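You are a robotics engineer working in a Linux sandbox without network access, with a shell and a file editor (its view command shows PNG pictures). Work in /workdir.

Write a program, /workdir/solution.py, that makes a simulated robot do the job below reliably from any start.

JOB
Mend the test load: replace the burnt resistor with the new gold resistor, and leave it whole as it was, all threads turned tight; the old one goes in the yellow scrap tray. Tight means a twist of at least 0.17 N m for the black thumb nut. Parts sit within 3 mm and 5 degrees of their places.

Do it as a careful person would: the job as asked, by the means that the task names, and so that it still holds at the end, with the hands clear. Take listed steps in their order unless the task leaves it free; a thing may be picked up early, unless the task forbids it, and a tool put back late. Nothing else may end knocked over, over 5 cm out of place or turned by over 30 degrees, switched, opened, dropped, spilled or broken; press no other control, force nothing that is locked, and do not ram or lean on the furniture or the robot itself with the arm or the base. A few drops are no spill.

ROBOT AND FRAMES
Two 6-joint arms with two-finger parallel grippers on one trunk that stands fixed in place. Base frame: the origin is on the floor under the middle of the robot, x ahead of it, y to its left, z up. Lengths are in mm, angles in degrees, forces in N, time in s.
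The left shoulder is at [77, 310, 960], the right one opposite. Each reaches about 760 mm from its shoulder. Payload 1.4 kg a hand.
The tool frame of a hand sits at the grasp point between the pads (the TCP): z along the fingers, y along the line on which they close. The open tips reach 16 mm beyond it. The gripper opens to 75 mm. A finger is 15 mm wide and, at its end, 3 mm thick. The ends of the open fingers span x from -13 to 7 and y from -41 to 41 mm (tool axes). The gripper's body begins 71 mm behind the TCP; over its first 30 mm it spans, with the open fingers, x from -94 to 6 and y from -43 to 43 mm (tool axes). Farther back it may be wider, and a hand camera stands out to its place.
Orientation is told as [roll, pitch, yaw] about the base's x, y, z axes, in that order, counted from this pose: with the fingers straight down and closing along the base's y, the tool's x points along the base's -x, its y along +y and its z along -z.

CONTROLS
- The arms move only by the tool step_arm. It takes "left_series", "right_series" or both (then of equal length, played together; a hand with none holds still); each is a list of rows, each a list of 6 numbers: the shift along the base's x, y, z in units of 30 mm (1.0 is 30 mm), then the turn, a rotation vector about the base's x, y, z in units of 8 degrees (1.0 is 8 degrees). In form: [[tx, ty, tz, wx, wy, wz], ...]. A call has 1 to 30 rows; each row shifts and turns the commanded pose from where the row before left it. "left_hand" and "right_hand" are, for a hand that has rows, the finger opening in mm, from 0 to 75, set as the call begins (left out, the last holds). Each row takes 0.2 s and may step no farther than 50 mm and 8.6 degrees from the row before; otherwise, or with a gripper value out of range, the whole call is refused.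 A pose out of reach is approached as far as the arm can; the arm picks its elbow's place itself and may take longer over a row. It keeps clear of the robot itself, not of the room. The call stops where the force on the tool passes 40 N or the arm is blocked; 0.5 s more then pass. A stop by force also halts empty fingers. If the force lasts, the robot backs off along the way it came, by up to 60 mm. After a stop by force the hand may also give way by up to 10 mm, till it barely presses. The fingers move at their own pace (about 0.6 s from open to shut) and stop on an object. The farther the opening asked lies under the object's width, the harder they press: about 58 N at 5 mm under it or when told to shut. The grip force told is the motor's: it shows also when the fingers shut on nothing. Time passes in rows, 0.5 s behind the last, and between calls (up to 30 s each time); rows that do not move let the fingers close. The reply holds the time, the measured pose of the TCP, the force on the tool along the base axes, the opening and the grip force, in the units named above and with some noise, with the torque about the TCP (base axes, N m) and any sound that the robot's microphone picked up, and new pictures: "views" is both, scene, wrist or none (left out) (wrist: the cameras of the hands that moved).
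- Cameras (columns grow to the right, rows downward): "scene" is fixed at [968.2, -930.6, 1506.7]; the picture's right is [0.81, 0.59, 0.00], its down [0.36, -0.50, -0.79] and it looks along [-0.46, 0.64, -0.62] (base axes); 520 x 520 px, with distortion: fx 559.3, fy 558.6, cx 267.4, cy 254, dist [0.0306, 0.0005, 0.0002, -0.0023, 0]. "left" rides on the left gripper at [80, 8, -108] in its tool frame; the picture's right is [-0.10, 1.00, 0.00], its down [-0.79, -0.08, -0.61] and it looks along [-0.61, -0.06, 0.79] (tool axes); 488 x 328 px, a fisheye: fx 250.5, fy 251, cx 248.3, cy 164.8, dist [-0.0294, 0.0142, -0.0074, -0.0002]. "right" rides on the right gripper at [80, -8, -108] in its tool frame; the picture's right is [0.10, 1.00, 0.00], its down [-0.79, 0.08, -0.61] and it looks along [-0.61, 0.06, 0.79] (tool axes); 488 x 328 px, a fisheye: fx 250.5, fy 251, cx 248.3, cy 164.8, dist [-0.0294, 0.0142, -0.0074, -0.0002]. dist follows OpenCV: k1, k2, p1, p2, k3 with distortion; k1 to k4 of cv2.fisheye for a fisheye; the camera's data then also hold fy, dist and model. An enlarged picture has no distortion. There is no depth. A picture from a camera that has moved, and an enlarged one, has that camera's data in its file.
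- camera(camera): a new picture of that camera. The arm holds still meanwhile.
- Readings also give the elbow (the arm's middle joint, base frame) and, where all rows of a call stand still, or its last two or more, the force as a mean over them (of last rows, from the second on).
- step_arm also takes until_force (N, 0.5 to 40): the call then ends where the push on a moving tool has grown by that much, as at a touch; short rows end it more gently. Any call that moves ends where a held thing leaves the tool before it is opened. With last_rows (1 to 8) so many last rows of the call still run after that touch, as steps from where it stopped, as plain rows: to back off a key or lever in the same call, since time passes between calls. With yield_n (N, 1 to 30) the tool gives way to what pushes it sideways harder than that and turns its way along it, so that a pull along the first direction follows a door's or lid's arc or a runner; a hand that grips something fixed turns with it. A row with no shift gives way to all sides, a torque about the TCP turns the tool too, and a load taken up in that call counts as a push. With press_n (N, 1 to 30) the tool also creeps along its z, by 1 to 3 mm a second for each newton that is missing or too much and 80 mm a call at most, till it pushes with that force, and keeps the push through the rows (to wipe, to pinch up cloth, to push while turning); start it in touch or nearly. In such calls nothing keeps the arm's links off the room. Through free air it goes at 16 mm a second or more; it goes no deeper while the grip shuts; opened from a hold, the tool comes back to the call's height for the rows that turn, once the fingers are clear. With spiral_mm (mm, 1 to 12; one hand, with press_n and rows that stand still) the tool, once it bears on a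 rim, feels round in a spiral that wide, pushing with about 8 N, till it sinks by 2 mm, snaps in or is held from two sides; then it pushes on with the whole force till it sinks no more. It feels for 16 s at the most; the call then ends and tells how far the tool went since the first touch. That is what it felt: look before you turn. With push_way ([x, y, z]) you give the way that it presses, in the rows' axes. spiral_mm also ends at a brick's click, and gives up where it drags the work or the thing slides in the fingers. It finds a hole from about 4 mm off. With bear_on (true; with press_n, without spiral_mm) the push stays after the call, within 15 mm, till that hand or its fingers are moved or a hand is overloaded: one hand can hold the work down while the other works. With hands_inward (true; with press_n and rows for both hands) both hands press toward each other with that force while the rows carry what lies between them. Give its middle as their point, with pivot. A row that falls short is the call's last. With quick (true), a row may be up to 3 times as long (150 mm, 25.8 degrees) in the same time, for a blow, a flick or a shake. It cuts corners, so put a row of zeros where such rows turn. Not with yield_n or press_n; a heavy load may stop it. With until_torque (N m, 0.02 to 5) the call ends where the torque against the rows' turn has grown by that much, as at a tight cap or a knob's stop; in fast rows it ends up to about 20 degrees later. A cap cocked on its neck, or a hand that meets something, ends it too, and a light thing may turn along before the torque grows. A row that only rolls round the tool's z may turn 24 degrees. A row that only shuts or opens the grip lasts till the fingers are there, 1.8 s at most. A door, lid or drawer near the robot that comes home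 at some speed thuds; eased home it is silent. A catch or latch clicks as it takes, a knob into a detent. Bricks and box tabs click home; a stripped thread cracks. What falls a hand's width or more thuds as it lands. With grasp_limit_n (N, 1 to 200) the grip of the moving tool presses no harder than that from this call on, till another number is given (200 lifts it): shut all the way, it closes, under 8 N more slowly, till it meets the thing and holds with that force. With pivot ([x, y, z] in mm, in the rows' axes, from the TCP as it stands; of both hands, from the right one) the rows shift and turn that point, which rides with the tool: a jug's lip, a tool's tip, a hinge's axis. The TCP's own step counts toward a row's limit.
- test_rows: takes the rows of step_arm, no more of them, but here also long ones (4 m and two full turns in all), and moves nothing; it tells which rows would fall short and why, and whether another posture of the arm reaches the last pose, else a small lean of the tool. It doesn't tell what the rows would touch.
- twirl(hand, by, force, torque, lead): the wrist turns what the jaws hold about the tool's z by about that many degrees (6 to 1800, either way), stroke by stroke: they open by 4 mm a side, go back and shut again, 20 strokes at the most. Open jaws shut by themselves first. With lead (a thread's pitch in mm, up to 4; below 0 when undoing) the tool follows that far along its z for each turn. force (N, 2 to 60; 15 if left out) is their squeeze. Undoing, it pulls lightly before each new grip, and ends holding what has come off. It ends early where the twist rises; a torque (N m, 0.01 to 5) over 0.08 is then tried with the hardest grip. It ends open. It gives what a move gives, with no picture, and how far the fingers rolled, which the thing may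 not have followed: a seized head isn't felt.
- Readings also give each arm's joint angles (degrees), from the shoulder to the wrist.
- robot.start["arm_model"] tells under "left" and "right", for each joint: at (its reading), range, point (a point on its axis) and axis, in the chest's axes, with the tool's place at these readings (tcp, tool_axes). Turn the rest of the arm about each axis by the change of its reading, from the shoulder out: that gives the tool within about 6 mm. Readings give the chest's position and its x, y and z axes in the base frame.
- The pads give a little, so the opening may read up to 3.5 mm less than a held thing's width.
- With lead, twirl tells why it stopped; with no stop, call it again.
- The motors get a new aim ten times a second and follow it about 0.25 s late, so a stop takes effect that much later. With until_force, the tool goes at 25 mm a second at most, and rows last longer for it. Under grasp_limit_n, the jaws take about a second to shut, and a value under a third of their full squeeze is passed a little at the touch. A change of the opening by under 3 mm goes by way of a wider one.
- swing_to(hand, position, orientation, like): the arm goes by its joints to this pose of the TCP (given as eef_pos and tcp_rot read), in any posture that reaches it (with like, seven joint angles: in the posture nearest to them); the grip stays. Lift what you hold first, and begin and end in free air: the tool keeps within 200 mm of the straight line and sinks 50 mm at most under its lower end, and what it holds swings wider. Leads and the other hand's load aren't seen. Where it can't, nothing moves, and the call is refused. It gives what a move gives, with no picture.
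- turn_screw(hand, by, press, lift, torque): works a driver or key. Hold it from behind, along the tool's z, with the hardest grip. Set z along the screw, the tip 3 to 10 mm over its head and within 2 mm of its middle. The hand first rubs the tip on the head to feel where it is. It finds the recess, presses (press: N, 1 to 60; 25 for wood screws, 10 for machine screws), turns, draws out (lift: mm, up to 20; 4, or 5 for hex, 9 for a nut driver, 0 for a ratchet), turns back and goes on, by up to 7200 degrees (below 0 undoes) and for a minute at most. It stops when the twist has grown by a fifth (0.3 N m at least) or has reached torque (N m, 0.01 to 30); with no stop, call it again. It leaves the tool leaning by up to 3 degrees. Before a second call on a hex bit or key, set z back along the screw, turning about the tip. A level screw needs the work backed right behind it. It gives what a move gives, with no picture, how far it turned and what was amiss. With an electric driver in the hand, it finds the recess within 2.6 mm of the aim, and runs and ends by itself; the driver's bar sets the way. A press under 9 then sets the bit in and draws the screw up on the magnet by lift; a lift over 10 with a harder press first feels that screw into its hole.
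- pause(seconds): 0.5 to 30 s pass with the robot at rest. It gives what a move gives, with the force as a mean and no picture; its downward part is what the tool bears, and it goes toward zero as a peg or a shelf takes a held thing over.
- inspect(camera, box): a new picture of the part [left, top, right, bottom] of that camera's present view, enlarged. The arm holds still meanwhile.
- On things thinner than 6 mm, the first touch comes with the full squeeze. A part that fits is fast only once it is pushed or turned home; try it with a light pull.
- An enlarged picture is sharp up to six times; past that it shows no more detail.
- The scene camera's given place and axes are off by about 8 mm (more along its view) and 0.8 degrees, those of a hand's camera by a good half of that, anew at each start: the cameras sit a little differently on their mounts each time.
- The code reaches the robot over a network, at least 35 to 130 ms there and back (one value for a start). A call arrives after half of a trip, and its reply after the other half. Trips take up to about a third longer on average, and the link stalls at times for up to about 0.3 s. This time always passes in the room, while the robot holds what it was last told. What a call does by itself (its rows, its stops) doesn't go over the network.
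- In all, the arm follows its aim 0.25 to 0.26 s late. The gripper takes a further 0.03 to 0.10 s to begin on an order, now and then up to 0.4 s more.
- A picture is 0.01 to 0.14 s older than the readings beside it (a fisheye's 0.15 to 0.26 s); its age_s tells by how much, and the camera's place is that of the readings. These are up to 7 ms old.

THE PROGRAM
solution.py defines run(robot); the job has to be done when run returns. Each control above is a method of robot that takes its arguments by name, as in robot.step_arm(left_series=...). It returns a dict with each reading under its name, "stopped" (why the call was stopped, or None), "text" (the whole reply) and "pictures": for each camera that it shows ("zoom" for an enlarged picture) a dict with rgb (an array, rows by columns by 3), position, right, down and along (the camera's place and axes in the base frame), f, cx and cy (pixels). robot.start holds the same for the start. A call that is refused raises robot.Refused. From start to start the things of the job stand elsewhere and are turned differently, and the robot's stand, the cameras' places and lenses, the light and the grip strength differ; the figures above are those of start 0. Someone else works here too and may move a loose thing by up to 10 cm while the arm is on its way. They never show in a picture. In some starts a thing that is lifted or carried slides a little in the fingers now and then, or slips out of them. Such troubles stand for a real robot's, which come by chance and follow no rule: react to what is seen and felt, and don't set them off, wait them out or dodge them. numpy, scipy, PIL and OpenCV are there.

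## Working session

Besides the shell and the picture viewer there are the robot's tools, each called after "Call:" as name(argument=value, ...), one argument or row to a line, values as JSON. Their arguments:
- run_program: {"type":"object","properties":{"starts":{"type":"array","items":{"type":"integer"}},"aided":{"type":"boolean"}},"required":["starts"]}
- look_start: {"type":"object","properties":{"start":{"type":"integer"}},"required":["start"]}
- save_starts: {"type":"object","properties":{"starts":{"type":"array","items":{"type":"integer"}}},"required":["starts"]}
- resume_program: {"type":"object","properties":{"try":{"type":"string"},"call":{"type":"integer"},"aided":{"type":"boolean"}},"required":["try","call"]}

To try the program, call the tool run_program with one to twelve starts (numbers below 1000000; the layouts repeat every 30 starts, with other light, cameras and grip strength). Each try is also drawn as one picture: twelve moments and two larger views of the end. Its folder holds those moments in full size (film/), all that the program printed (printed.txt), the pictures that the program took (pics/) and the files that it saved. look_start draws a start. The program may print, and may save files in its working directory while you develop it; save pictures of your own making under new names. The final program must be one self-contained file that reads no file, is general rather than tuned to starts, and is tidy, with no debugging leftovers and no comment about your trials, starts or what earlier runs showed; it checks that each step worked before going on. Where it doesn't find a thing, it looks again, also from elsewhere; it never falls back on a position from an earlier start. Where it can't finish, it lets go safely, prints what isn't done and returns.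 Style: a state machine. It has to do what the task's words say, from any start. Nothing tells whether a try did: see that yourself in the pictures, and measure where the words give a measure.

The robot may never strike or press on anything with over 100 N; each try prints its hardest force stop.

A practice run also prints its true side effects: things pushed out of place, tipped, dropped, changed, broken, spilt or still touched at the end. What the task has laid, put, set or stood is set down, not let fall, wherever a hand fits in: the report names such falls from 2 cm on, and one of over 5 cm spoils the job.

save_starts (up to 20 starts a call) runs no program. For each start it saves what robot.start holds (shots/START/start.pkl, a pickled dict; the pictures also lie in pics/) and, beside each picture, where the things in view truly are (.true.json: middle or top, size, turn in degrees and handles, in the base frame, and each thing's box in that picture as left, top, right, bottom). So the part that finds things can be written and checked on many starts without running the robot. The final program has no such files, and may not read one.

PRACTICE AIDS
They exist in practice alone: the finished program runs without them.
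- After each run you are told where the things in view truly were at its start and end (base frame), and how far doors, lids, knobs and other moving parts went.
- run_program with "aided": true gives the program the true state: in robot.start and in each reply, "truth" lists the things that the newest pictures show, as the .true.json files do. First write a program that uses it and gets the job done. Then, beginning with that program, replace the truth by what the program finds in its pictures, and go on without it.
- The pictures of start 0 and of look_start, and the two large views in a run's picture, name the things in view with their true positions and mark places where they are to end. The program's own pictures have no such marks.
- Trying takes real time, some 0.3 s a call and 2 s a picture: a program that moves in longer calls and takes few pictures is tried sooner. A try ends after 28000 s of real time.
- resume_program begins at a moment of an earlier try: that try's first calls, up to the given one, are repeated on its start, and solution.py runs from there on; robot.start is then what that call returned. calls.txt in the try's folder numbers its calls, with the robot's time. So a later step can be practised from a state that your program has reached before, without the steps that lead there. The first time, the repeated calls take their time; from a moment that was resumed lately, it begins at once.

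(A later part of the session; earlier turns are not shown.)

```bash
cd /workdir; cat src/h_swing.py src/e_chain.py src/d_view.py
```

```text
# ------------------------------------------------------------------ turning a nut

LEAST_SWING = 40


class Swing:
    """The hand's arc round a stud, from its low to its high yaw. A rise is the nut's height over its seat.

    The camera tells at both ends and in the middle where the stud lies for the arm in that posture.
    """

    def __init__(self, bench, nut, leans=(22, 29, 36)):
        self.bench, self.arm, self.nut, self.sightings = bench, bench.arm, nut, {}
        self.grip = nut.grips[0]
        ranges = {lean: self.range(hand_above(self.grip.tips, 0, lean)) for lean in leans}
        self.lean = max(leans, key=lambda lean: np.ptp(ranges[lean]) - 3 * lean)
        self.hand, (self.low, self.high) = hand_above(self.grip.tips, 0, self.lean), ranges[self.lean]
        self.span = self.high - self.low

    def strokes(self, height):
        """How many strokes take the nut along so much of its thread."""
        return int(height / THREAD_PITCH * 360 / max(self.span, LEAST_SWING)) + 1

    def range(self, hand):
        centre, ends = self.nut.seat[:3, 3], []
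        for way in (-10, 10):
            yaw = self.arm.bearing(centre)
            for _ in range(10):
                yaw += way * self.bench.allows(flat(*centre, yaw + way) @ hand, self.grip, self.nut)
            ends.append(yaw)
        spare = max(ends[1] - ends[0] - 180, 0) / 2
        return ends[0] + spare, ends[1] - spare

    def poses(self, yaws, rises):
        centres = [(self.arm.calibration.tool(joints) @ seen)[:3, 3] for joints, seen in self.sightings.values()]
        terms = np.polyfit(list(self.sightings), centres, 2) if len(centres) == 3 else [self.nut.seat[:3, 3]]
        return [flat(*(np.polyval(terms, yaw) + rise * UP), yaw) @ self.hand for yaw, rise in zip(yaws, rises)]

    def at(self, yaw, rise):
        return self.poses([yaw], [rise])[0]

    def sight(self, yaw):
        view = self.bench.sight_case(6)
        self.sightings[yaw] = view.joints, inverse(view.tool) @ self.nut.seat

    def measure(self, start, end, rise, opening=None):
        """Runs through the arc without touching the nut, and comes back to its start."""
        self.bench.travel(self.at(start, rise + 25), opening)
        self.bench.sight_case(8)
        for yaw in (start, (start + end) / 2, end):
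            self.arm.go(self.at(yaw, rise))
            self.sight(yaw)
        self.arm.go(self.at(start, rise))

    def arc(self, start, end, rises, step):
        count = int(np.ceil(abs(end - start) / step)) + 1
        return self.poses(np.linspace(start, end, count)[1:], np.linspace(*rises, count)[1:])

    def stroke(self, start, end, rise, force):
        """Grips the nut and turns it, following the thread. Returns its new rise."""
        new = float(np.clip(rise + (end - start) / 360 * THREAD_PITCH, 0, THREAD_LENGTH))
        self.arm.play(self.arc(start, end, (rise, new), 22), 0, wait=5, quick=True, grasp_limit_n=force)
        if abs(self.arm.width - self.grip.width) > 4:
            raise Setback("the fingers lost the nut")
        self.nut.place = raised(self.nut.seat, new)
        return new

    def back(self, start, end, rise):
        """Lets go of the nut and swings back."""
        self.arm.play(self.arc(end, start, (rise, rise), 22), self.grip.opening - 4, wait=2, quick=True)

    def rise_seen(self):
        self.bench.sight_case()
        self.bench.judge_seat(self.nut, self.bench.see(self.nut))
        if not self.nut.seated:
            raise Setback("the nut is not on its stud")
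        return float(np.clip(self.nut.place[2, 3] - NUT_SEAT, 0, THREAD_LENGTH))

    def twist(self):
        """The twist that the hand puts on the nut, clockwise."""
        turn = self.arm.calibration.origin[:3, :3]
        lever = (self.arm.tool[:3, 3] - self.nut.seat[:3, 3]) / 1000
        return (turn @ self.arm.moment + np.cross(lever, turn @ self.arm.force))[2]


# ------------------------------------------------------------------ the arm's geometry

GRIP_POINT = np.array([-2.0, 0.0, 11.0])    # the middle of the pads' ends, in the tool frame
MOVING_JOINTS = [0, 1, 3, 4, 5, 6]
JOINT_RESERVE = np.array([[8, 8], [8, 8], [38, 25], [12, 12], [20, 20], [9, 9]])    # kept from the limits in plans


def read_pose(reply, side):
    roll, pitch, yaw = reply[side + "_tcp_rot"]
    return pose(reply[side + "_eef_pos"], rot([0, 0, yaw]) @ rot([0, pitch, 0]) @ rot([roll, 0, 0]) @ FINGERS_DOWN)


def hand_at(point, yaw, lean, roll=0.0):
    """The tool pose with the pads' ends at a point; lean tips the wrist back, toward the camera's side."""
    turn = rot([0, 0, yaw]) @ rot([0, -lean, 0]) @ rot([roll, 0, 0]) @ FINGERS_DOWN
    return pose(point - turn @ GRIP_POINT, turn)


def hand_angles(tool):
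    """Yaw, lean and roll of a tool pose."""
    turn = tool[:3, :3] @ FINGERS_DOWN
    return np.degrees([np.arctan2(turn[1, 0], turn[0, 0]), np.arcsin(turn[2, 0]), np.arctan2(turn[2, 1], turn[2, 2])])


def hand_above(tips, yaw, lean):
    """The tool pose over the origin that has the fingers' lowest corner at the height tips."""
    tool = hand_at(np.zeros(3), yaw, lean)
    return raised(tool, tips - apply(tool, [[6, 0, 16], [-6, 0, 16]])[:, 2].min())


class Chain:
    """An arm's joints as the motors read them, in the base frame."""

    def __init__(self, start, side):
        model = {key: np.array(value, float) for key, value in start["arm_model"][side].items()}
        chest = pose(start["chest position"], np.array(start["chest axes"], float).T)
        self.zero, self.limits = model["at"][MOVING_JOINTS], model["range"][MOVING_JOINTS]
        self.points = apply(chest, model["point"][MOVING_JOINTS])
        self.axes = np.array([unit(chest[:3, :3] @ axis) for axis in model["axis"][MOVING_JOINTS]])
        self.tool = read_pose(start, side)

    def links(self, joints):
        result = [np.eye(4)]
        for point, axis, angle in zip(self.points, self.axes, joints - self.zero):
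            result.append(result[-1] @ about(point, axis * angle))
        return result

    def place(self, joints):
        return self.links(joints)[-1] @ self.tool

    def bearing(self, p):
        x, y = p[:2, 3] - self.points[0, :2]
        return np.degrees(np.arctan2(y, x))

    def solve(self, target, joints=None):
        """The joint angles that reach a pose, nearest to the given ones; None if there are none."""
        if joints is None:
            swing = self.bearing(target) - self.bearing(self.tool)
            turns = np.array([swing, 0, 0, 0, 0, heading(target) - heading(self.tool) - swing])
            joints = wrap(self.zero + turns * np.sign(self.axes[:, 2]))
        for _ in range(15):
            links = np.array(self.links(joints))
            tool = links[-1] @ self.tool
            error = difference(tool, target)
            if length(error) < .02:
                return joints
            axes = np.einsum("nij,nj->ni", links[:-1, :3, :3], self.axes)
            points = np.einsum("nij,nj->ni", links[:-1, :3, :3], self.points) + links[:-1, :3, 3]
            slopes = np.c_[np.radians(np.cross(axes, tool[:3, 3] - points)), axes].T
            step = np.linalg.solve(slopes.T @ slopes + 1e-4 * np.eye(6), slopes.T @ error)
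            joints = joints + step / max(1, np.abs(step).max() / 25)
        return None

    def margin(self, joints, reserve=JOINT_RESERVE):
        """By how many degrees the joints stay within their range, less a reserve."""
        if joints is None:
            return -90.0
        return (np.c_[joints - self.limits[:, 0], self.limits[:, 1] - joints] - reserve).min()


class Calibration:
    """Tells where hand and camera truly are, from the joints' readings. It learns from pictures of the case.

    Its numbers are the offsets of the six joints, the shift and turn of the arm's base, the shift
    of the hand on the wrist and the turn of the camera on the hand. The anchor takes up the rest,
    so that the latest sighting is met exactly.
    """

    def __init__(self, start, side):
        self.chain = Chain(start, side)
        self.nominal_mount = inverse(self.chain.tool) @ camera_pose(start["pictures"][side])
        self.origin, self.anchor, self.camera_shift = np.eye(4), np.eye(4), np.zeros(3)
        self.spread = np.repeat([3.0, 25.0, 2.5, 2.5, 0.5], [6, 3, 3, 3, 3])
        self.numbers = np.zeros(18)
        self.sightings = []

    def base(self, numbers):
        return self.origin @ pose(numbers[6:9]) @ about(self.chain.points[0], numbers[9:12])

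    def mount(self, numbers):
        return about(GRIP_POINT, numbers[15:]) @ pose(self.camera_shift) @ self.nominal_mount

    def tool(self, joints):
        numbers = self.numbers
        return self.anchor @ self.base(numbers) @ self.chain.place(joints + numbers[:6]) @ pose(numbers[12:15])

    def joints_for(self, tool, near=None):
        numbers = self.numbers
        target = inverse(self.anchor @ self.base(numbers)) @ tool @ pose(-numbers[12:15])
        joints = self.chain.solve(target, None if near is None else near + numbers[:6])
        return None if joints is None else joints - numbers[:6]

    def place(self, view):
        view.tool = self.tool(view.joints)
        view.camera = view.tool @ self.mount(self.numbers)
        return view

    def learn(self, view, fit, place):
        """Takes in that the thing of this fit truly has the given pose."""
        noise = np.diag(np.repeat([0.7, 0.2], 3) ** 2) + 4 * inverse(fit.information + 1e-4 * np.eye(6))
        seen = inverse(view.camera) @ fit.pose
        known = [np.abs(sighting[0] - view.joints).max() < 6 for sighting in self.sightings]
        if sum(known) < 2:
            self.sightings.append((view.joints, seen, place, inverse(np.linalg.cholesky(noise))))
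            self.update()
        self.anchor = np.eye(4)
        self.anchor = place @ inverse(self.tool(view.joints) @ self.mount(self.numbers) @ seen)
        self.place(view)

    def errors(self, numbers):
        base, hand = self.base(numbers), pose(numbers[12:15]) @ self.mount(numbers)
        return np.concatenate([weight @ difference(place, base @ self.chain.place(joints + numbers[:6]) @ hand @ seen)
                               for joints, seen, place, weight in self.sightings])

    def update(self):
        """Fits the numbers to all sightings; those that disagree with the rest count less."""
        errors = self.errors(self.numbers)
        slopes = np.stack([self.errors(self.numbers + step) - errors for step in .05 * np.eye(18)], 1) / .05
        step, weights = np.zeros(18), np.ones(len(errors))
        for _ in range(5):
            step = -np.linalg.solve(slopes.T @ (slopes * weights[:, None]) + np.diag(self.spread ** -2),
                                    slopes.T @ (weights * errors) + self.numbers / self.spread ** 2)
            weights = 1 / np.sqrt(1 + ((errors + slopes @ step) / 2) ** 2)
        self.numbers = self.numbers + step


# ------------------------------------------------------------------ pictures

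Fit = namedtuple("Fit", "pose support count information")


def camera_pose(picture):
    left, _, right = np.linalg.svd(np.array([picture["right"], picture["down"], picture["along"]], float).T)
    return pose(picture["position"], left @ right)


def sample(image, pixels, method=cv2.INTER_CUBIC):
    """The colours at an array of pixel positions."""
    grid = np.asarray(pixels, np.float32).reshape(len(pixels), -1, 2)
    return cv2.remap(image, grid, None, method, borderMode=cv2.BORDER_REPLICATE).reshape(*np.shape(pixels)[:-1], 4)


class View:
    """A picture of the hand camera, with the poses of camera and tool in the work frame."""

    def __init__(self, picture, width):
        self.image = np.dstack([picture["rgb"], np.min(picture["rgb"], 2)]).astype(np.float32)
        self.focal = np.array([picture["f"], picture.get("fy", picture["f"])], float)
        self.centre = np.array([picture["cx"], picture["cy"]], float)
        self.fisheye = np.asarray(picture["dist"], float) if picture.get("model") == "fisheye" else None
        self.reading, self.hand = camera_pose(picture), Shape([GRIPPER_BODY, *finger_solids(width)])
        self.joints = self.camera = self.tool = None

    @property
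    def eye(self):
        return self.camera[:3, 3]

    def bent(self, angle):
        return np.polyval(np.r_[self.fisheye[::-1], 1], angle * angle)

    def project(self, points):
        local = (np.atleast_2d(points) - self.eye) @ self.camera[:3, :3]
        if self.fisheye is None:
            return local[:, :2] / np.maximum(local[:, 2:], 1e-3) * self.focal + self.centre
        radius = np.hypot(local[:, 0], local[:, 1]) + 1e-9
        angle = np.minimum(np.arctan2(radius, local[:, 2]), 1.45)
        return local[:, :2] * (angle * self.bent(angle) / radius)[:, None] * self.focal + self.centre

    def on_plane(self, pixels, z):
        """Where the rays through these pixels meet the level z."""
        plane = (np.atleast_2d(pixels) - self.centre) / self.focal
        if self.fisheye is not None:
            angle = radius = np.hypot(*plane.T) + 1e-9
            for _ in range(6):
                angle = radius / self.bent(angle)
            plane = plane * (np.tan(np.minimum(angle, 1.5)) / radius)[:, None]
        rays = np.c_[plane, np.ones(len(plane))] @ self.camera[:3, :3].T
        return self.eye + rays * ((z - self.eye[2]) / np.minimum(rays[:, 2], -1e-3))[:, None]

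    def sees(self, points, others=()):
        """Tells for each point whether it is in the picture and hidden by neither the hand nor the others."""
        pixels = self.project(points)
        seen = (pixels > 3).all(1) & (pixels < np.array(self.image.shape[1::-1]) - 4).all(1)
        if self.fisheye is not None:
            seen &= np.hypot(*((pixels - self.centre) / self.focal).T) < 1.0
        toward = self.eye - points
        clear = points + 3 * toward / np.linalg.norm(toward, axis=1)[:, None]
        for shape, place, ends in [(self.hand, self.tool, points)] + [(*other, clear) for other in others]:
            back = inverse(place)
            seen[seen] = ~shape.hides(apply(back, self.eye), apply(back, ends[seen]), 1.0)
        return seen

    def colours(self, points):
        """The colours at an array of points."""
        return sample(self.image, self.project(points.reshape(-1, 3)).reshape(*points.shape[:-1], 2))

    def scale(self, point):
        """Pixels to the mm at this point."""
        return self.focal[0] / length(point - self.eye)

    def visible_edges(self, shape, place, others, with_marks=True):
        rows = shape.edges(apply(inverse(place), self.eye), with_marks)
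        return rows[self.sees(apply(place, rows[:, :3]), others)]

    def expected(self, rows, place):
        """Where the edge samples fall in the picture, and their outward normals there."""
        points = apply(place, rows[:, :3])
        pixels = self.project(points)
        way = self.project(points + .2 * rows[:, 3:6] @ place[:3, :3].T) - pixels
        out = self.project(points + .2 * rows[:, 6:9] @ place[:3, :3].T) - pixels
        normals = np.c_[-way[:, 1], way[:, 0]] / (np.hypot(*way.T)[:, None] + 1e-12)
        return pixels, normals * np.where((normals * out).sum(1) < 0, -1, 1)[:, None]

    def edges_near(self, pixels, normals, tints, reach):
        """Finds along each normal the place where the tint drops most."""
        span = max(2, round(reach / 5), round(self.focal[0] / 500))
        offsets = np.arange(-2 * round(reach) - span - 1, 2 * round(reach) + span + 2) / 2
        lines = pixels[:, None] + offsets[:, None] * normals[:, None]
        aside = np.c_[-normals[:, 1], normals[:, 0]][:, None] * span / 2
        profile = (sum(sample(self.image, lines + k * aside) for k in (-1, 0, 1)) * tints[:, None]).sum(2) / 3
        drops, offsets = profile[:, :-2 * span] - profile[:, 2 * span:], offsets[span:-span]
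        peaks = (drops[:, 1:-1] >= drops[:, :-2]) & (drops[:, 1:-1] >= drops[:, 2:])
        best = 1 + np.argmax(drops[:, 1:-1] * peaks * np.exp(-.5 * (offsets[1:-1] / reach) ** 2), 1)
        before, at, after = (drops[np.arange(len(best)), best + k] for k in (-1, 0, 1))
        fine = np.clip(.25 * (before - after) / np.minimum(before - 2 * at + after, -1e-6), -.5, .5)
        return pixels + (offsets[best] + fine)[:, None] * normals, (at > 3) & (at >= before) & (at >= after)

    def likely_places(self, rows, guess, search, turn):
        """The few poses, shifted by up to search and turned by up to turn, whose edges match the picture best."""
        middle = apply(guess, rows[:, :3].mean(0))
        stride = max(1.0, search * self.scale(middle) / 16)
        smooth = cv2.GaussianBlur(self.image, (0, 0), stride)
        steps = np.arange(-search * self.scale(middle), search * self.scale(middle) + .1, stride)
        shifts = np.stack(np.meshgrid(steps, steps), -1)
        to_space = np.linalg.pinv((self.project(middle + np.eye(3)) - self.project(middle)).T)
        turns = round(turn * np.ptp(rows[:, :2], axis=0).max() / 300)
        peaks = []
        for depth, yaw in product((-.6, 0, .6), np.linspace(-turn, turn, 2 * turns + 1) if turns else [0]):
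            place = pose(depth * search * unit(middle - self.eye)) @ about(middle, yaw * UP) @ guess
            pixels, normals = self.expected(rows, place)
            spots = pixels[:, None, None] + shifts
            inner, outer = (sample(smooth, spots + k * stride * normals[:, None, None], cv2.INTER_LINEAR) for k in (-1, 1))
            score = np.tanh(np.einsum("nijc,nc->nij", inner - outer, rows[:, 9:]) / 15).mean(0)
            score *= 1 - .1 * (shifts ** 2).sum(2) / steps[0] ** 2
            peaks += [(score[i, j], pose(to_space @ shifts[i, j]) @ place)
                      for i, j in np.argwhere(score >= cv2.dilate(score, np.ones((5, 5))))]
        return [place for _, place in sorted(peaks, key=lambda peak: -peak[0])[:4]]

    def refine(self, shape, place, guess, spread, others, reach):
        """Draws a shape's edges onto those in the picture that lie within reach."""
        prior, scale = np.diag(1 / np.square(spread)), self.scale(apply(place, shape.corners.mean(0)))
        finest = max(1.5, .5 * scale)
        for window in [*np.geomspace(max(reach * scale, finest), finest, 4 if reach < 3 else 8), finest]:
            rows = self.visible_edges(shape, place, others, window <= max(2.5 * scale, finest + .01))
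            if len(rows) < 8:
                return Fit(guess, 0.0, 0, np.zeros((6, 6)))
            pixels, normals = self.expected(rows, place)
            found, good = self.edges_near(pixels, normals, rows[:, 9:], window)
            for _ in range(3):
                points = apply(place, rows[:, :3])
                errors = ((self.project(points) - found) * normals).sum(1)
                rates = np.stack([((self.project(points + .01 * axis) - found) * normals).sum(1) - errors
                                  for axis in np.eye(3)], 1) / .01
                slopes = np.c_[rates, np.radians(np.cross(points - place[:3, 3], rates))]
                weights = good / (1 + (3 * errors / window) ** 2) ** 2 / (window / 3) ** 2
                information = slopes.T @ (slopes * weights[:, None])
                pull = slopes.T @ (weights * errors) + prior @ difference(guess, place)
                place = moved(place, -np.linalg.solve(information + prior, pull))
        matched = normals[good & (np.abs(errors) < .65 * finest)]
        shares = np.linalg.eigvals(np.linalg.solve(normals.T @ normals + np.eye(2), matched.T @ matched))
        return Fit(place, float(shares.real.min()), len(matched), information)

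    def fit(self, shape, guess, spread, others=(), search=0.0, turn=0.0, reach=1.5):
        """Fits a shape to the picture. spread: how far guess may be off, in its three shifts and three turns.

        The support of the result is the share of its edges that were found, in the direction where it is least.
        """
        rows = self.visible_edges(shape, guess, others)
        starts = [guess]
        if search and len(rows) >= 8:
            starts += self.likely_places(rows[::len(rows) // 150 + 1], guess, search, turn)
        return max((self.refine(shape, start, guess, spread, others, reach) for start in starts),
                   key=lambda fit: fit.support * fit.count / (1 + .02 * length(difference(guess, fit.pose) / spread) ** 2))


def best(fits):
    return max(fits, key=lambda fit: fit.support * fit.count, default=Fit(np.eye(4), 0.0, 0, np.zeros((6, 6))))
```

```bash
cd /workdir; cat dev/dbg.py; cat dev/mk.sh dev/st.sh dev/sl.sh; cat dev/lib.py; cat dev/sh.py; ls runs
```

```text
# ---- dev-only logging
import pickle as _pk, time as _tm, os as _os, sys as _sys, glob as _glob, json as _json
DBG={'views':[],'calls':[],'fits':[]}
_G=globals(); CAP=1500
class _Spy:
    def __init__(s,r): s._r=r; s.n=0
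    def __getattr__(s,k):
        a=getattr(s._r,k)
        if not callable(a) or k=='Refused': return a
        def f(**kw):
            if DBG.get('clock',0)>CAP or _os.path.exists('/workdir/tmp/ABORT') or _os.path.exists('ABORT'): raise RuntimeError('aborted')
            r=a(**kw); s.n+=1
            if 'truth' in r: DBG['truth']=r['truth']
            DBG['n']=s.n; DBG['clock']=r.get('clock',DBG.get('clock'))
            DBG['calls'].append((k,kw,{a:b for a,b in r.items() if a not in('pictures','text')}))
            if r.get('stopped'): say('STOP',r['stopped'][:250])
            if r.get('heard'): say('SOUND',r['heard'],'|',[l for l in r['text'].split('\n') if 'heard' in l or 'sound' in l])
            return r
        return f
_log=open('log.txt','w')
def say(*a):
    np.set_printoptions(precision=2,suppress=True,linewidth=200)
    _print(f"[{DBG.get('n',0)} {DBG.get('clock',0)}]",*[round(float(x),2) if isinstance(x,(float,np.floating)) else x for x in a],file=_log,flush=True)
_print=print
def print(*a): _print(*a); say('PRINT',*a)
_view=Arm.view
def _v(self,picture):
    v=_view(self,picture); v.n=DBG.get('n',0)
    DBG['views'].append(dict(n=v.n,joints=v.joints,width=self.width,camera=v.camera,tool=v.tool,truth=DBG.get('truth')))
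    return v
Arm.view=_v
def _name(shape):
    if len(shape.solids)>8: return 'case%d'%len(shape.solids)
    return next((n for n,s in _G.items() if s is shape and n.isupper()),'tips')
_fit=View.fit
def _f(self,shape,guess,spread,others=(),*a,**k):
    r=_fit(self,shape,guess,spread,others,*a,**k); name=_name(shape)
    DBG['fits'].append((getattr(self,'n',0),name,guess,r.pose,r.support,r.count,self.camera.copy(),spread,[(_name(s),p) for s,p in others],a,k))
    say('  fit',name,r.pose[:3,3],rotvec(r.pose),'d',difference(guess,r.pose)[:3],'sup',r.support,r.count)
    return r
View.fit=_f
_drive=Arm.drive
def _p(self,plan,opening=None,**k):
    _drive(self,plan,opening,**k); f=_sys._getframe(1); who=[]
    while f and len(who)<2:
        if f.f_code.co_name!='play': who.append(f.f_code.co_name)
        f=f.f_back
    say('  ','.'.join(who[::-1]),'at',self.point.round(1),hand_angles(self.tool).round(),'err',difference(self.calibration.tool(self.aim),self.tool).round(1),'F',self.force,'M',self.moment,'w',self.width,self.squeeze)
Arm.drive=_p
def nuts_true(): return [(t['centre'],t.get('yaw'),t.get('tilt')) for t in DBG.get('truth') or [] if 'nut' in t['name']]
_tw=Swing.twist
def _t(self):
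    r=_tw(self); say('   twist %.3f'%r,nuts_true()); return r
Swing.twist=_t
def _consts(): return {n:o for n,o in _G.items() if isinstance(o,(type,Shape)) and not n.startswith('_') or n.startswith('is_')}
class _P(_pk.Pickler):
    def persistent_id(s,o):
        if isinstance(o,_Spy): return 'robot'
        if isinstance(o,np.ndarray) and o.shape==(328,488,4): return 'image'
        return s.ids.get(id(o))
class _U(_pk.Unpickler):
    def persistent_load(s,k): return s.robot if k=='robot' else np.zeros((328,488,4),np.float32) if k=='image' else _G[k]
STATES=[n for n,f in vars(Job).items() if callable(f) and n not in('__init__','run','align','check_hold','hover','comes_free') and f.__code__.co_argcount==1]
def _wrap(n):
    f=getattr(Job,n)
    def g(self):
        say('STATE',n,'|',self.agenda[0].words,'tries',self.tries)
        _os.makedirs('ckpt',exist_ok=True)
        with open('ckpt/%04d_%s.pkl'%(DBG.get('n',0),n),'wb') as o:
            p=_P(o); p.ids={id(v):k for k,v in _consts().items()}; p.dump(self)
        if n=='finish': _pk.dump(DBG,open('dbg.pkl','wb')); say('TRUTH',[(t['name'][:9],t['centre'],t.get('yaw'),t.get('tilt')) for t in DBG.get('truth') or [] if 'centre' in t and any(w in t['name'] for w in('nut','resistor','sink','cover','case','kit board','tray'))])
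        if _os.path.exists('/workdir/tmp/ABORT') or _os.path.exists('ABORT'): raise RuntimeError('aborted')
        return f(self)
    g.__name__=n; setattr(Job,n,g)
START=int(_os.getcwd().split('start')[-1].split('_')[0]) if 'start' in _os.getcwd() else -1
if _os.path.exists('/workdir/dev/extra.py'): exec(open('/workdir/dev/extra.py').read())
for _n in STATES: _wrap(_n)
def run(robot):
    spy=_Spy(robot)
    try:
        if robot.start.get('clock',0)>0:
            path=open('/workdir/dev/resume.txt').read().strip(); u=_U(open(path,'rb')); u.robot=spy; job=u.load()
            n,state=_os.path.basename(path)[:-4].split('_',1); spy.n=DBG['n']=int(n)
            first=[getattr(job,state)]; begin=job.begin
            job.begin=lambda: (delattr(job,'begin'),first[0])[1]
            job.run()
        else: Job(spy).run()
    except Exception:
        import traceback; t=traceback.format_exc(); say(t); print('CRASH',t[-300:])
    finally: _pk.dump(DBG,open('dbg.pkl','wb'))
#!/bin/sh
cd /workdir; cat src/[a-z]_*.py dev/dbg.py > solution.py; python -c "import ast;ast.parse(open('solution.py').read())"
#!/bin/sh
# dev/st.sh RUN pattern : state/sound/print lines
grep -E "STATE|SOUND|PRINT|STOP" /workdir/runs/$1/log.txt | grep -v "STATE begin" | awk -v p="$2" 'index($0,p){f=1} f' | sed 's/ | /|/; s/STATE //' | cut -c1-${3:-90}
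#!/bin/sh
awk -F'[][ ]' -v a=$2 -v b=$3 '$2>=a && $2<=b' /workdir/runs/$1/log.txt | grep -v "^\[[0-9 .]*\] TRUTH" | sed 's/  */ /g' | cut -c1-${4:-170}
import glob,json,pickle,os,sys,time
sys.path[:0]=['/workdir/dev','/workdir']
from mont import mont
for f in sorted(glob.glob('/workdir/src/[a-z]_*.py')): exec(compile(open(f).read(),f,'exec'))
np.set_printoptions(precision=2,suppress=True,linewidth=200)
def loadpic(f):
    f=f[:-4] if f.endswith('.png') else f
    d=json.load(open(f+'.json')); d['rgb']=cv2.imread(f+'.png')[:,:,::-1].copy(); return d
def overlay(v,items,k=1,others=(),gain=1.):
    items=[(*i,others)[:3] for i in items]
    im=cv2.resize(np.clip(255*(v.image[:,:,2::-1]/255)**(1/gain),0,255).astype(np.uint8),None,fx=k,fy=k,interpolation=cv2.INTER_CUBIC)
    for j,(shape,place,others) in enumerate(items):
        rows=shape.edges(apply(inverse(place),v.eye)); P=apply(place,rows[:,:3]); ok=v.sees(P,others)
        for u,o in zip(v.project(P),ok):
            if o: cv2.circle(im,tuple(np.round(((u+.5)*k-.5)*16).astype(int)),12,[(0,255,0),(255,0,255),(255,255,0),(0,128,255)][j%4],-1,cv2.LINE_AA,4)
    return im
def shape_of(n): return case_shape(() if n=='case10' else (-42,42)) if n.startswith('case') else globals().get(n)
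class Run:
    def __init__(s,d):
        s.d='/workdir/runs/'+d; s.D=pickle.load(open(s.d+'/dbg.pkl','rb')); s.views={v['n']:v for v in s.D['views']}
        num=lambda f:int(os.path.basename(f).split('_')[0])
        fs=sorted([f for f in glob.glob(s.d+'/pics/*.png') if num(f)>0],key=num); s.files=dict(zip(sorted(s.views)[::-1],fs[::-1]))
        s.start=int(d.split('start')[1])
    def view(s,n):
        m=s.views[n]; v=View(loadpic(s.files[n]),m['width']); v.joints=m['joints']; v.camera=m['camera']; v.tool=m['tool']; v.truth=m['truth']; v.n=n; return v
    def fits(s,n=None,name=None): return [f for f in s.D['fits'] if (n is None or f[0]==n) and (name is None or f[1]==name)]
    def over(s,n,k=1,gain=1.):
        v=s.view(n); fs=s.fits(n)
        if fs: v.tool=fs[-1][6]@inverse(v.camera)@v.tool; v.camera=fs[-1][6]
        return overlay(v,[(shape_of(f[1]),f[3],[(shape_of(n),p) for n,p in f[8]] if len(f)>8 else ()) for f in fs if shape_of(f[1])],k,gain=gain)
    def calls(s,a,b):
        for i,(k,kw,r) in enumerate(s.D['calls'][a-1:b],a):
            if 'left_eef_pos' in r: print(i,k,len(kw.get('left_series',[])),(np.sum(kw.get('left_series',[[0]*6]),0)*np.repeat([30,8],3)).round(1),r['left_eef_pos'],r['left_tcp_rot'],np.array(r['left_joint angles'])[MOVING_JOINTS].round(0),r['left_wrist_force'],r['left_width'],(r['stopped'] or '')[:40])
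import sys; sys.path.insert(0,'/workdir/dev')
from lib import *
R=Run(sys.argv[1]); cols=int(sys.argv[2]); sz=int(sys.argv[3]); gain=float(sys.argv[4])
ns=[int(x) for x in sys.argv[5:]]
ns=[n for n in ns if n in R.views]
mont([R.over(n,2 if R.view(n).image.shape[0]<400 else 1,gain=gain) for n in ns],cols,(sz,int(sz*.8)),'tmp/a.jpg',ns)
003_start1
004_start0
005_start2
006_start2
007_start2
008_start2
009_start1
009_start10
009_start13
009_start5
010_start14
010_start28
010_start4
011_start14
011_start28
011_start4
012_start10
012_start14
012_start2
012_start6
013_start10
013_start14
013_start2
013_start28
013_start4
013_start5
013_start6
014_start0
014_start1
014_start10
014_start13
014_start22
014_start24
014_start25
014_start29
014_start3
014_start4
014_start7
014_start9
```

```bash
cd /workdir; cat dev/an32.py; python dev/an32.py 014 2>&1 | cut -c1-220
```

```text
import sys,re; sys.path.insert(0,'/workdir/dev')
from lib import *
for d in sorted(glob.glob('/workdir/runs/%s_start*'%sys.argv[1])):
    L=open(d+'/log.txt').read().split('\n'); D=pickle.load(open(d+'/dbg.pkl','rb')); V={v['n']:v for v in D['views']}
    F={f[0]:f for f in D['fits']}
    on=False
    for l in L:
        m=re.match(r'\[(\d+) ',l)
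        if not m: continue
        n=int(m.group(1))
        if 'STATE insert' in l and 'new res' in l: on=True; rows=[]; snap=False
        if not on: continue
        if 'fit RESISTOR' in l: nv=n; rows=[]; off=F[n][3][:3,3]-apply(V[n]['tool'],GRIP_POINT)
        if 'SOUND' in l: snap=True; rows.append('SNAP')
        if '.feel' in l:
            v=[np.array(x.split(),float) for x in re.findall(r'\[([-\d. e]+)\]',l)[1:]]
            if (v[0]+off)[2]<20: rows.append('%.1f,%.1f,%.1f F%.0f'%(*(v[0]+off),v[3][2])); My=v[4][1]
        if 'STATE let_go' in l or 'STATE recover' in l:
            on=False
            if rows: print(d[-2:],n,'off',off.round(1),' | '.join(rows[:4]+['..']+rows[-2:] if len(rows)>7 else rows),'My',My)
t0 384 off [ -3.7   0.1 -14.4] 0.0,-0.3,19.3 F4 | SNAP | -1.0,-0.5,16.5 F4 | -0.8,0.1,15.8 F8 | -0.5,0.5,14.9 F11 My 0.25
10 320 off [ -1.2  -0.3 -12.8] -0.7,-0.1,19.5 F2 | -0.6,-0.2,18.2 F3 | SNAP | -1.1,-0.3,16.8 F6 | -1.5,-0.9,16.4 F11 My 0.22
13 349 off [ -0.7   0.  -14.9] 0.2,0.8,18.1 F1 | SNAP | -0.4,-0.1,16.7 F4 | -0.4,-0.4,16.2 F5 | -0.3,0.2,15.6 F9 My 0.18
22 362 off [ -2.4   0.2 -14. ] -1.0,0.2,19.4 F4 | -1.2,-0.2,17.8 F5 | SNAP | -1.5,-0.4,16.6 F8 | -1.4,0.1,16.3 F10 My 0.24
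24 372 off [ -1.5  -0.5 -13.1] 0.1,-0.5,18.9 F2 | 0.3,0.0,17.8 F4 | 0.1,-0.1,17.5 F8 | 0.0,-0.1,16.7 F11 | .. | -0.9,-0.8,15.9 F15 | -0.4,-0.6,15.8 F13 My 0.1
24 412 off [ -1.2  -0.6 -13.3] 0.1,-0.0,18.2 F3 | -0.0,-0.0,18.1 F4 | -0.5,-0.9,17.6 F7 | -0.9,-0.9,16.9 F8 | .. | -0.8,-0.7,16.0 F15 | -0.9,-0.9,15.6 F14 My 0.03
24 442 off [ -1.2  -0.6 -13.3] 0.0,-0.6,19.7 F0 | -0.1,-0.9,18.9 F1 | 0.0,-0.9,17.6 F3 | -0.1,-0.8,17.1 F6 | .. | -0.2,-0.8,15.2 F16 | -0.5,-0.6,15.0 F20 My 0.13
24 474 off [ -1.2  -0.6 -13.2] -0.2,0.2,18.4 F2 | -0.8,-0.5,17.0 F5 | -0.8,-0.4,16.5 F8 | -0.9,-0.4,15.8 F10 | .. | -1.0,-0.6,15.3 F14 | -0.9,-0.5,15.0 F16 My 0.1
24 499 off [ -1.8  -0.  -12.8] -1.5,-0.7,19.7 F0 | -1.2,-0.4,18.4 F4 | -1.1,-0.1,18.0 F6 | -0.9,-0.6,17.3 F7 | .. | -1.7,-0.8,16.2 F14 | -1.5,-0.4,15.8 F18 My 0.08
24 530 off [ -1.2  -0.6 -13.3] -0.2,-0.0,18.9 F1 | -0.1,-0.2,17.4 F2 | -0.2,-0.2,16.7 F4 | -0.7,-0.6,16.6 F10 | .. | -0.5,-0.5,15.1 F16 | -0.7,-0.6,14.9 F18 My 0.07
25 400 off [ -1.9  -0.1 -14.7] -0.2,-0.4,19.7 F1 | -0.2,-0.3,18.2 F0 | SNAP | -0.5,-0.7,16.9 F3 | -0.8,-1.2,16.1 F9 | -0.9,-1.0,15.5 F10 My 0.19
29 350 off [  0.2  -0.2 -14.1] 0.3,0.4,18.3 F-0 | 0.3,-0.0,16.9 F4 | 0.4,0.6,16.4 F12 | 0.1,-0.0,16.2 F13 | .. | SNAP | -0.2,0.6,14.6 F25 My 0.3
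29 395 off [ -0.5  -0.6 -14.2] -0.0,-0.7,18.9 F3 | -0.2,-0.1,18.3 F10 | SNAP | -0.4,-0.4,16.4 F6 My 0.19
t3 358 off [ -0.3  -0.2 -16.1] -0.3,0.5,19.2 F1 | SNAP | -0.2,0.4,17.1 F-1 | -0.2,0.4,16.2 F6 | -0.2,0.4,15.8 F11 My 0.1
t4 391 off [ -5.4   0.2 -12.1] 0.1,-0.3,18.6 F2 | 0.0,-0.5,18.1 F4 | 0.0,-0.2,17.8 F9 | 0.0,0.0,17.3 F12 | .. | -0.7,-0.6,15.7 F18 | -0.5,-0.2,15.7 F20 My 0.12
t4 414 off [ -5.4   0.1 -12.1] -0.2,-0.6,19.0 F1 | -0.3,-0.9,18.1 F4 | -0.6,-1.4,17.6 F8 | -0.5,-1.3,17.1 F12 | .. | -0.4,-0.1,16.4 F17 | -0.4,0.2,15.8 F19 My 0.12
t4 441 off [ -5.4   0.2 -12. ] -0.7,-0.1,18.6 F3 | -0.8,-0.0,18.1 F8 | -0.7,-0.1,17.8 F11 | -0.9,-0.3,17.5 F13 | .. | -0.5,0.6,16.5 F14 | -0.8,0.5,16.0 F17 My 0.03
t4 467 off [ -5.4   0.1 -12.1] 0.0,-0.4,18.7 F3 | -0.3,-0.9,18.3 F6 | -0.2,-0.5,18.1 F8 | -0.3,-0.9,17.4 F10 | -0.2,-0.6,17.1 F13 | -0.4,-0.4,17.3 F14 | -0.3,0.0,16.5 F18 My 0.09
t4 502 off [ -5.5   0.2 -12. ] -0.7,-0.8,19.0 F2 | -0.8,-0.0,18.3 F8 | -0.8,0.1,18.1 F9 | -1.0,-0.2,17.6 F12 | .. | -1.0,0.1,16.7 F16 | -1.1,-0.4,16.4 F17 My 0.04
t4 525 off [ -5.4   0.2 -12.1] -0.4,-0.7,18.8 F1 | -0.6,-1.2,18.3 F5 | -0.4,-0.6,17.6 F8 | -0.3,-0.2,17.5 F10 | .. | -0.7,-0.6,16.7 F16 | -0.8,-0.4,16.2 F17 My 0.11
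t7 380 off [ -1.7  -0.3 -14.1] -0.1,0.2,19.0 F2 | -0.4,-0.0,17.5 F2 | -0.1,-0.7,16.8 F5 | -0.2,-0.7,16.4 F10 | .. | 0.3,0.2,15.2 F19 | 0.1,-0.0,15.2 F20 My 0.06
t7 414 off [ -1.7  -0.2 -14.2] -0.2,-0.1,19.0 F1 | 0.2,-0.1,17.7 F4 | 0.3,-0.3,16.9 F7 | 0.2,-0.2,16.4 F11 | .. | 0.1,-0.0,14.9 F21 | 0.1,-0.1,14.9 F21 My 0.14
t7 442 off [ -1.9  -0.2 -14.2] -0.0,0.8,19.8 F2 | 0.5,0.1,19.0 F2 | 0.1,0.0,17.9 F6 | 0.3,0.2,17.8 F8 | .. | 0.3,0.2,16.6 F15 | -0.0,0.1,16.5 F17 My 0.08
t7 473 off [ -1.7  -0.2 -14.4] 0.5,0.4,18.6 F1 | 0.3,0.4,17.3 F3 | 0.0,0.1,16.5 F6 | -0.1,0.2,16.0 F9 | .. | -0.2,0.2,14.8 F20 | 0.0,0.3,14.4 F20 My 0.07
t7 502 off [ -1.7  -0.1 -14.6] -0.5,-0.1,18.8 F1 | -0.2,0.0,16.7 F2 | -0.6,0.3,15.9 F5 | -0.8,0.1,15.7 F8 | .. | -0.3,0.4,14.6 F15 | -0.5,0.1,14.3 F15 My 0.29
t7 525 off [ -1.6  -0.2 -14.7] 0.5,0.5,18.6 F2 | 0.1,0.4,16.5 F4 | -0.4,-0.0,16.0 F7 | -0.3,-0.1,15.7 F10 | 0.1,0.4,15.5 F13 | SNAP | 0.3,0.6,14.8 F14 My 0.28
t7 571 off [  1.1   0.1 -14.3] 0.2,0.3,17.9 F0 | -0.2,0.1,16.9 F4 | -0.2,0.1,16.5 F8 | -0.1,0.3,16.0 F8 | .. | -0.7,-0.1,15.1 F16 | -0.6,-0.0,14.6 F16 My 0.13
t7 598 off [  0.8  -0.3 -14.2] -0.6,-0.4,19.7 F3 | -0.4,0.0,17.1 F3 | -0.5,0.0,16.1 F8 | -0.9,-0.3,15.6 F12 | .. | SNAP | -0.4,0.5,14.9 F17 My 0.29
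t7 636 off [  0.5  -0.1 -16. ] -0.1,0.3,18.0 F2 | SNAP | -0.2,0.1,16.4 F3 | -0.5,-0.1,16.1 F5 | -0.5,-0.1,15.6 F11 My 0.12
```

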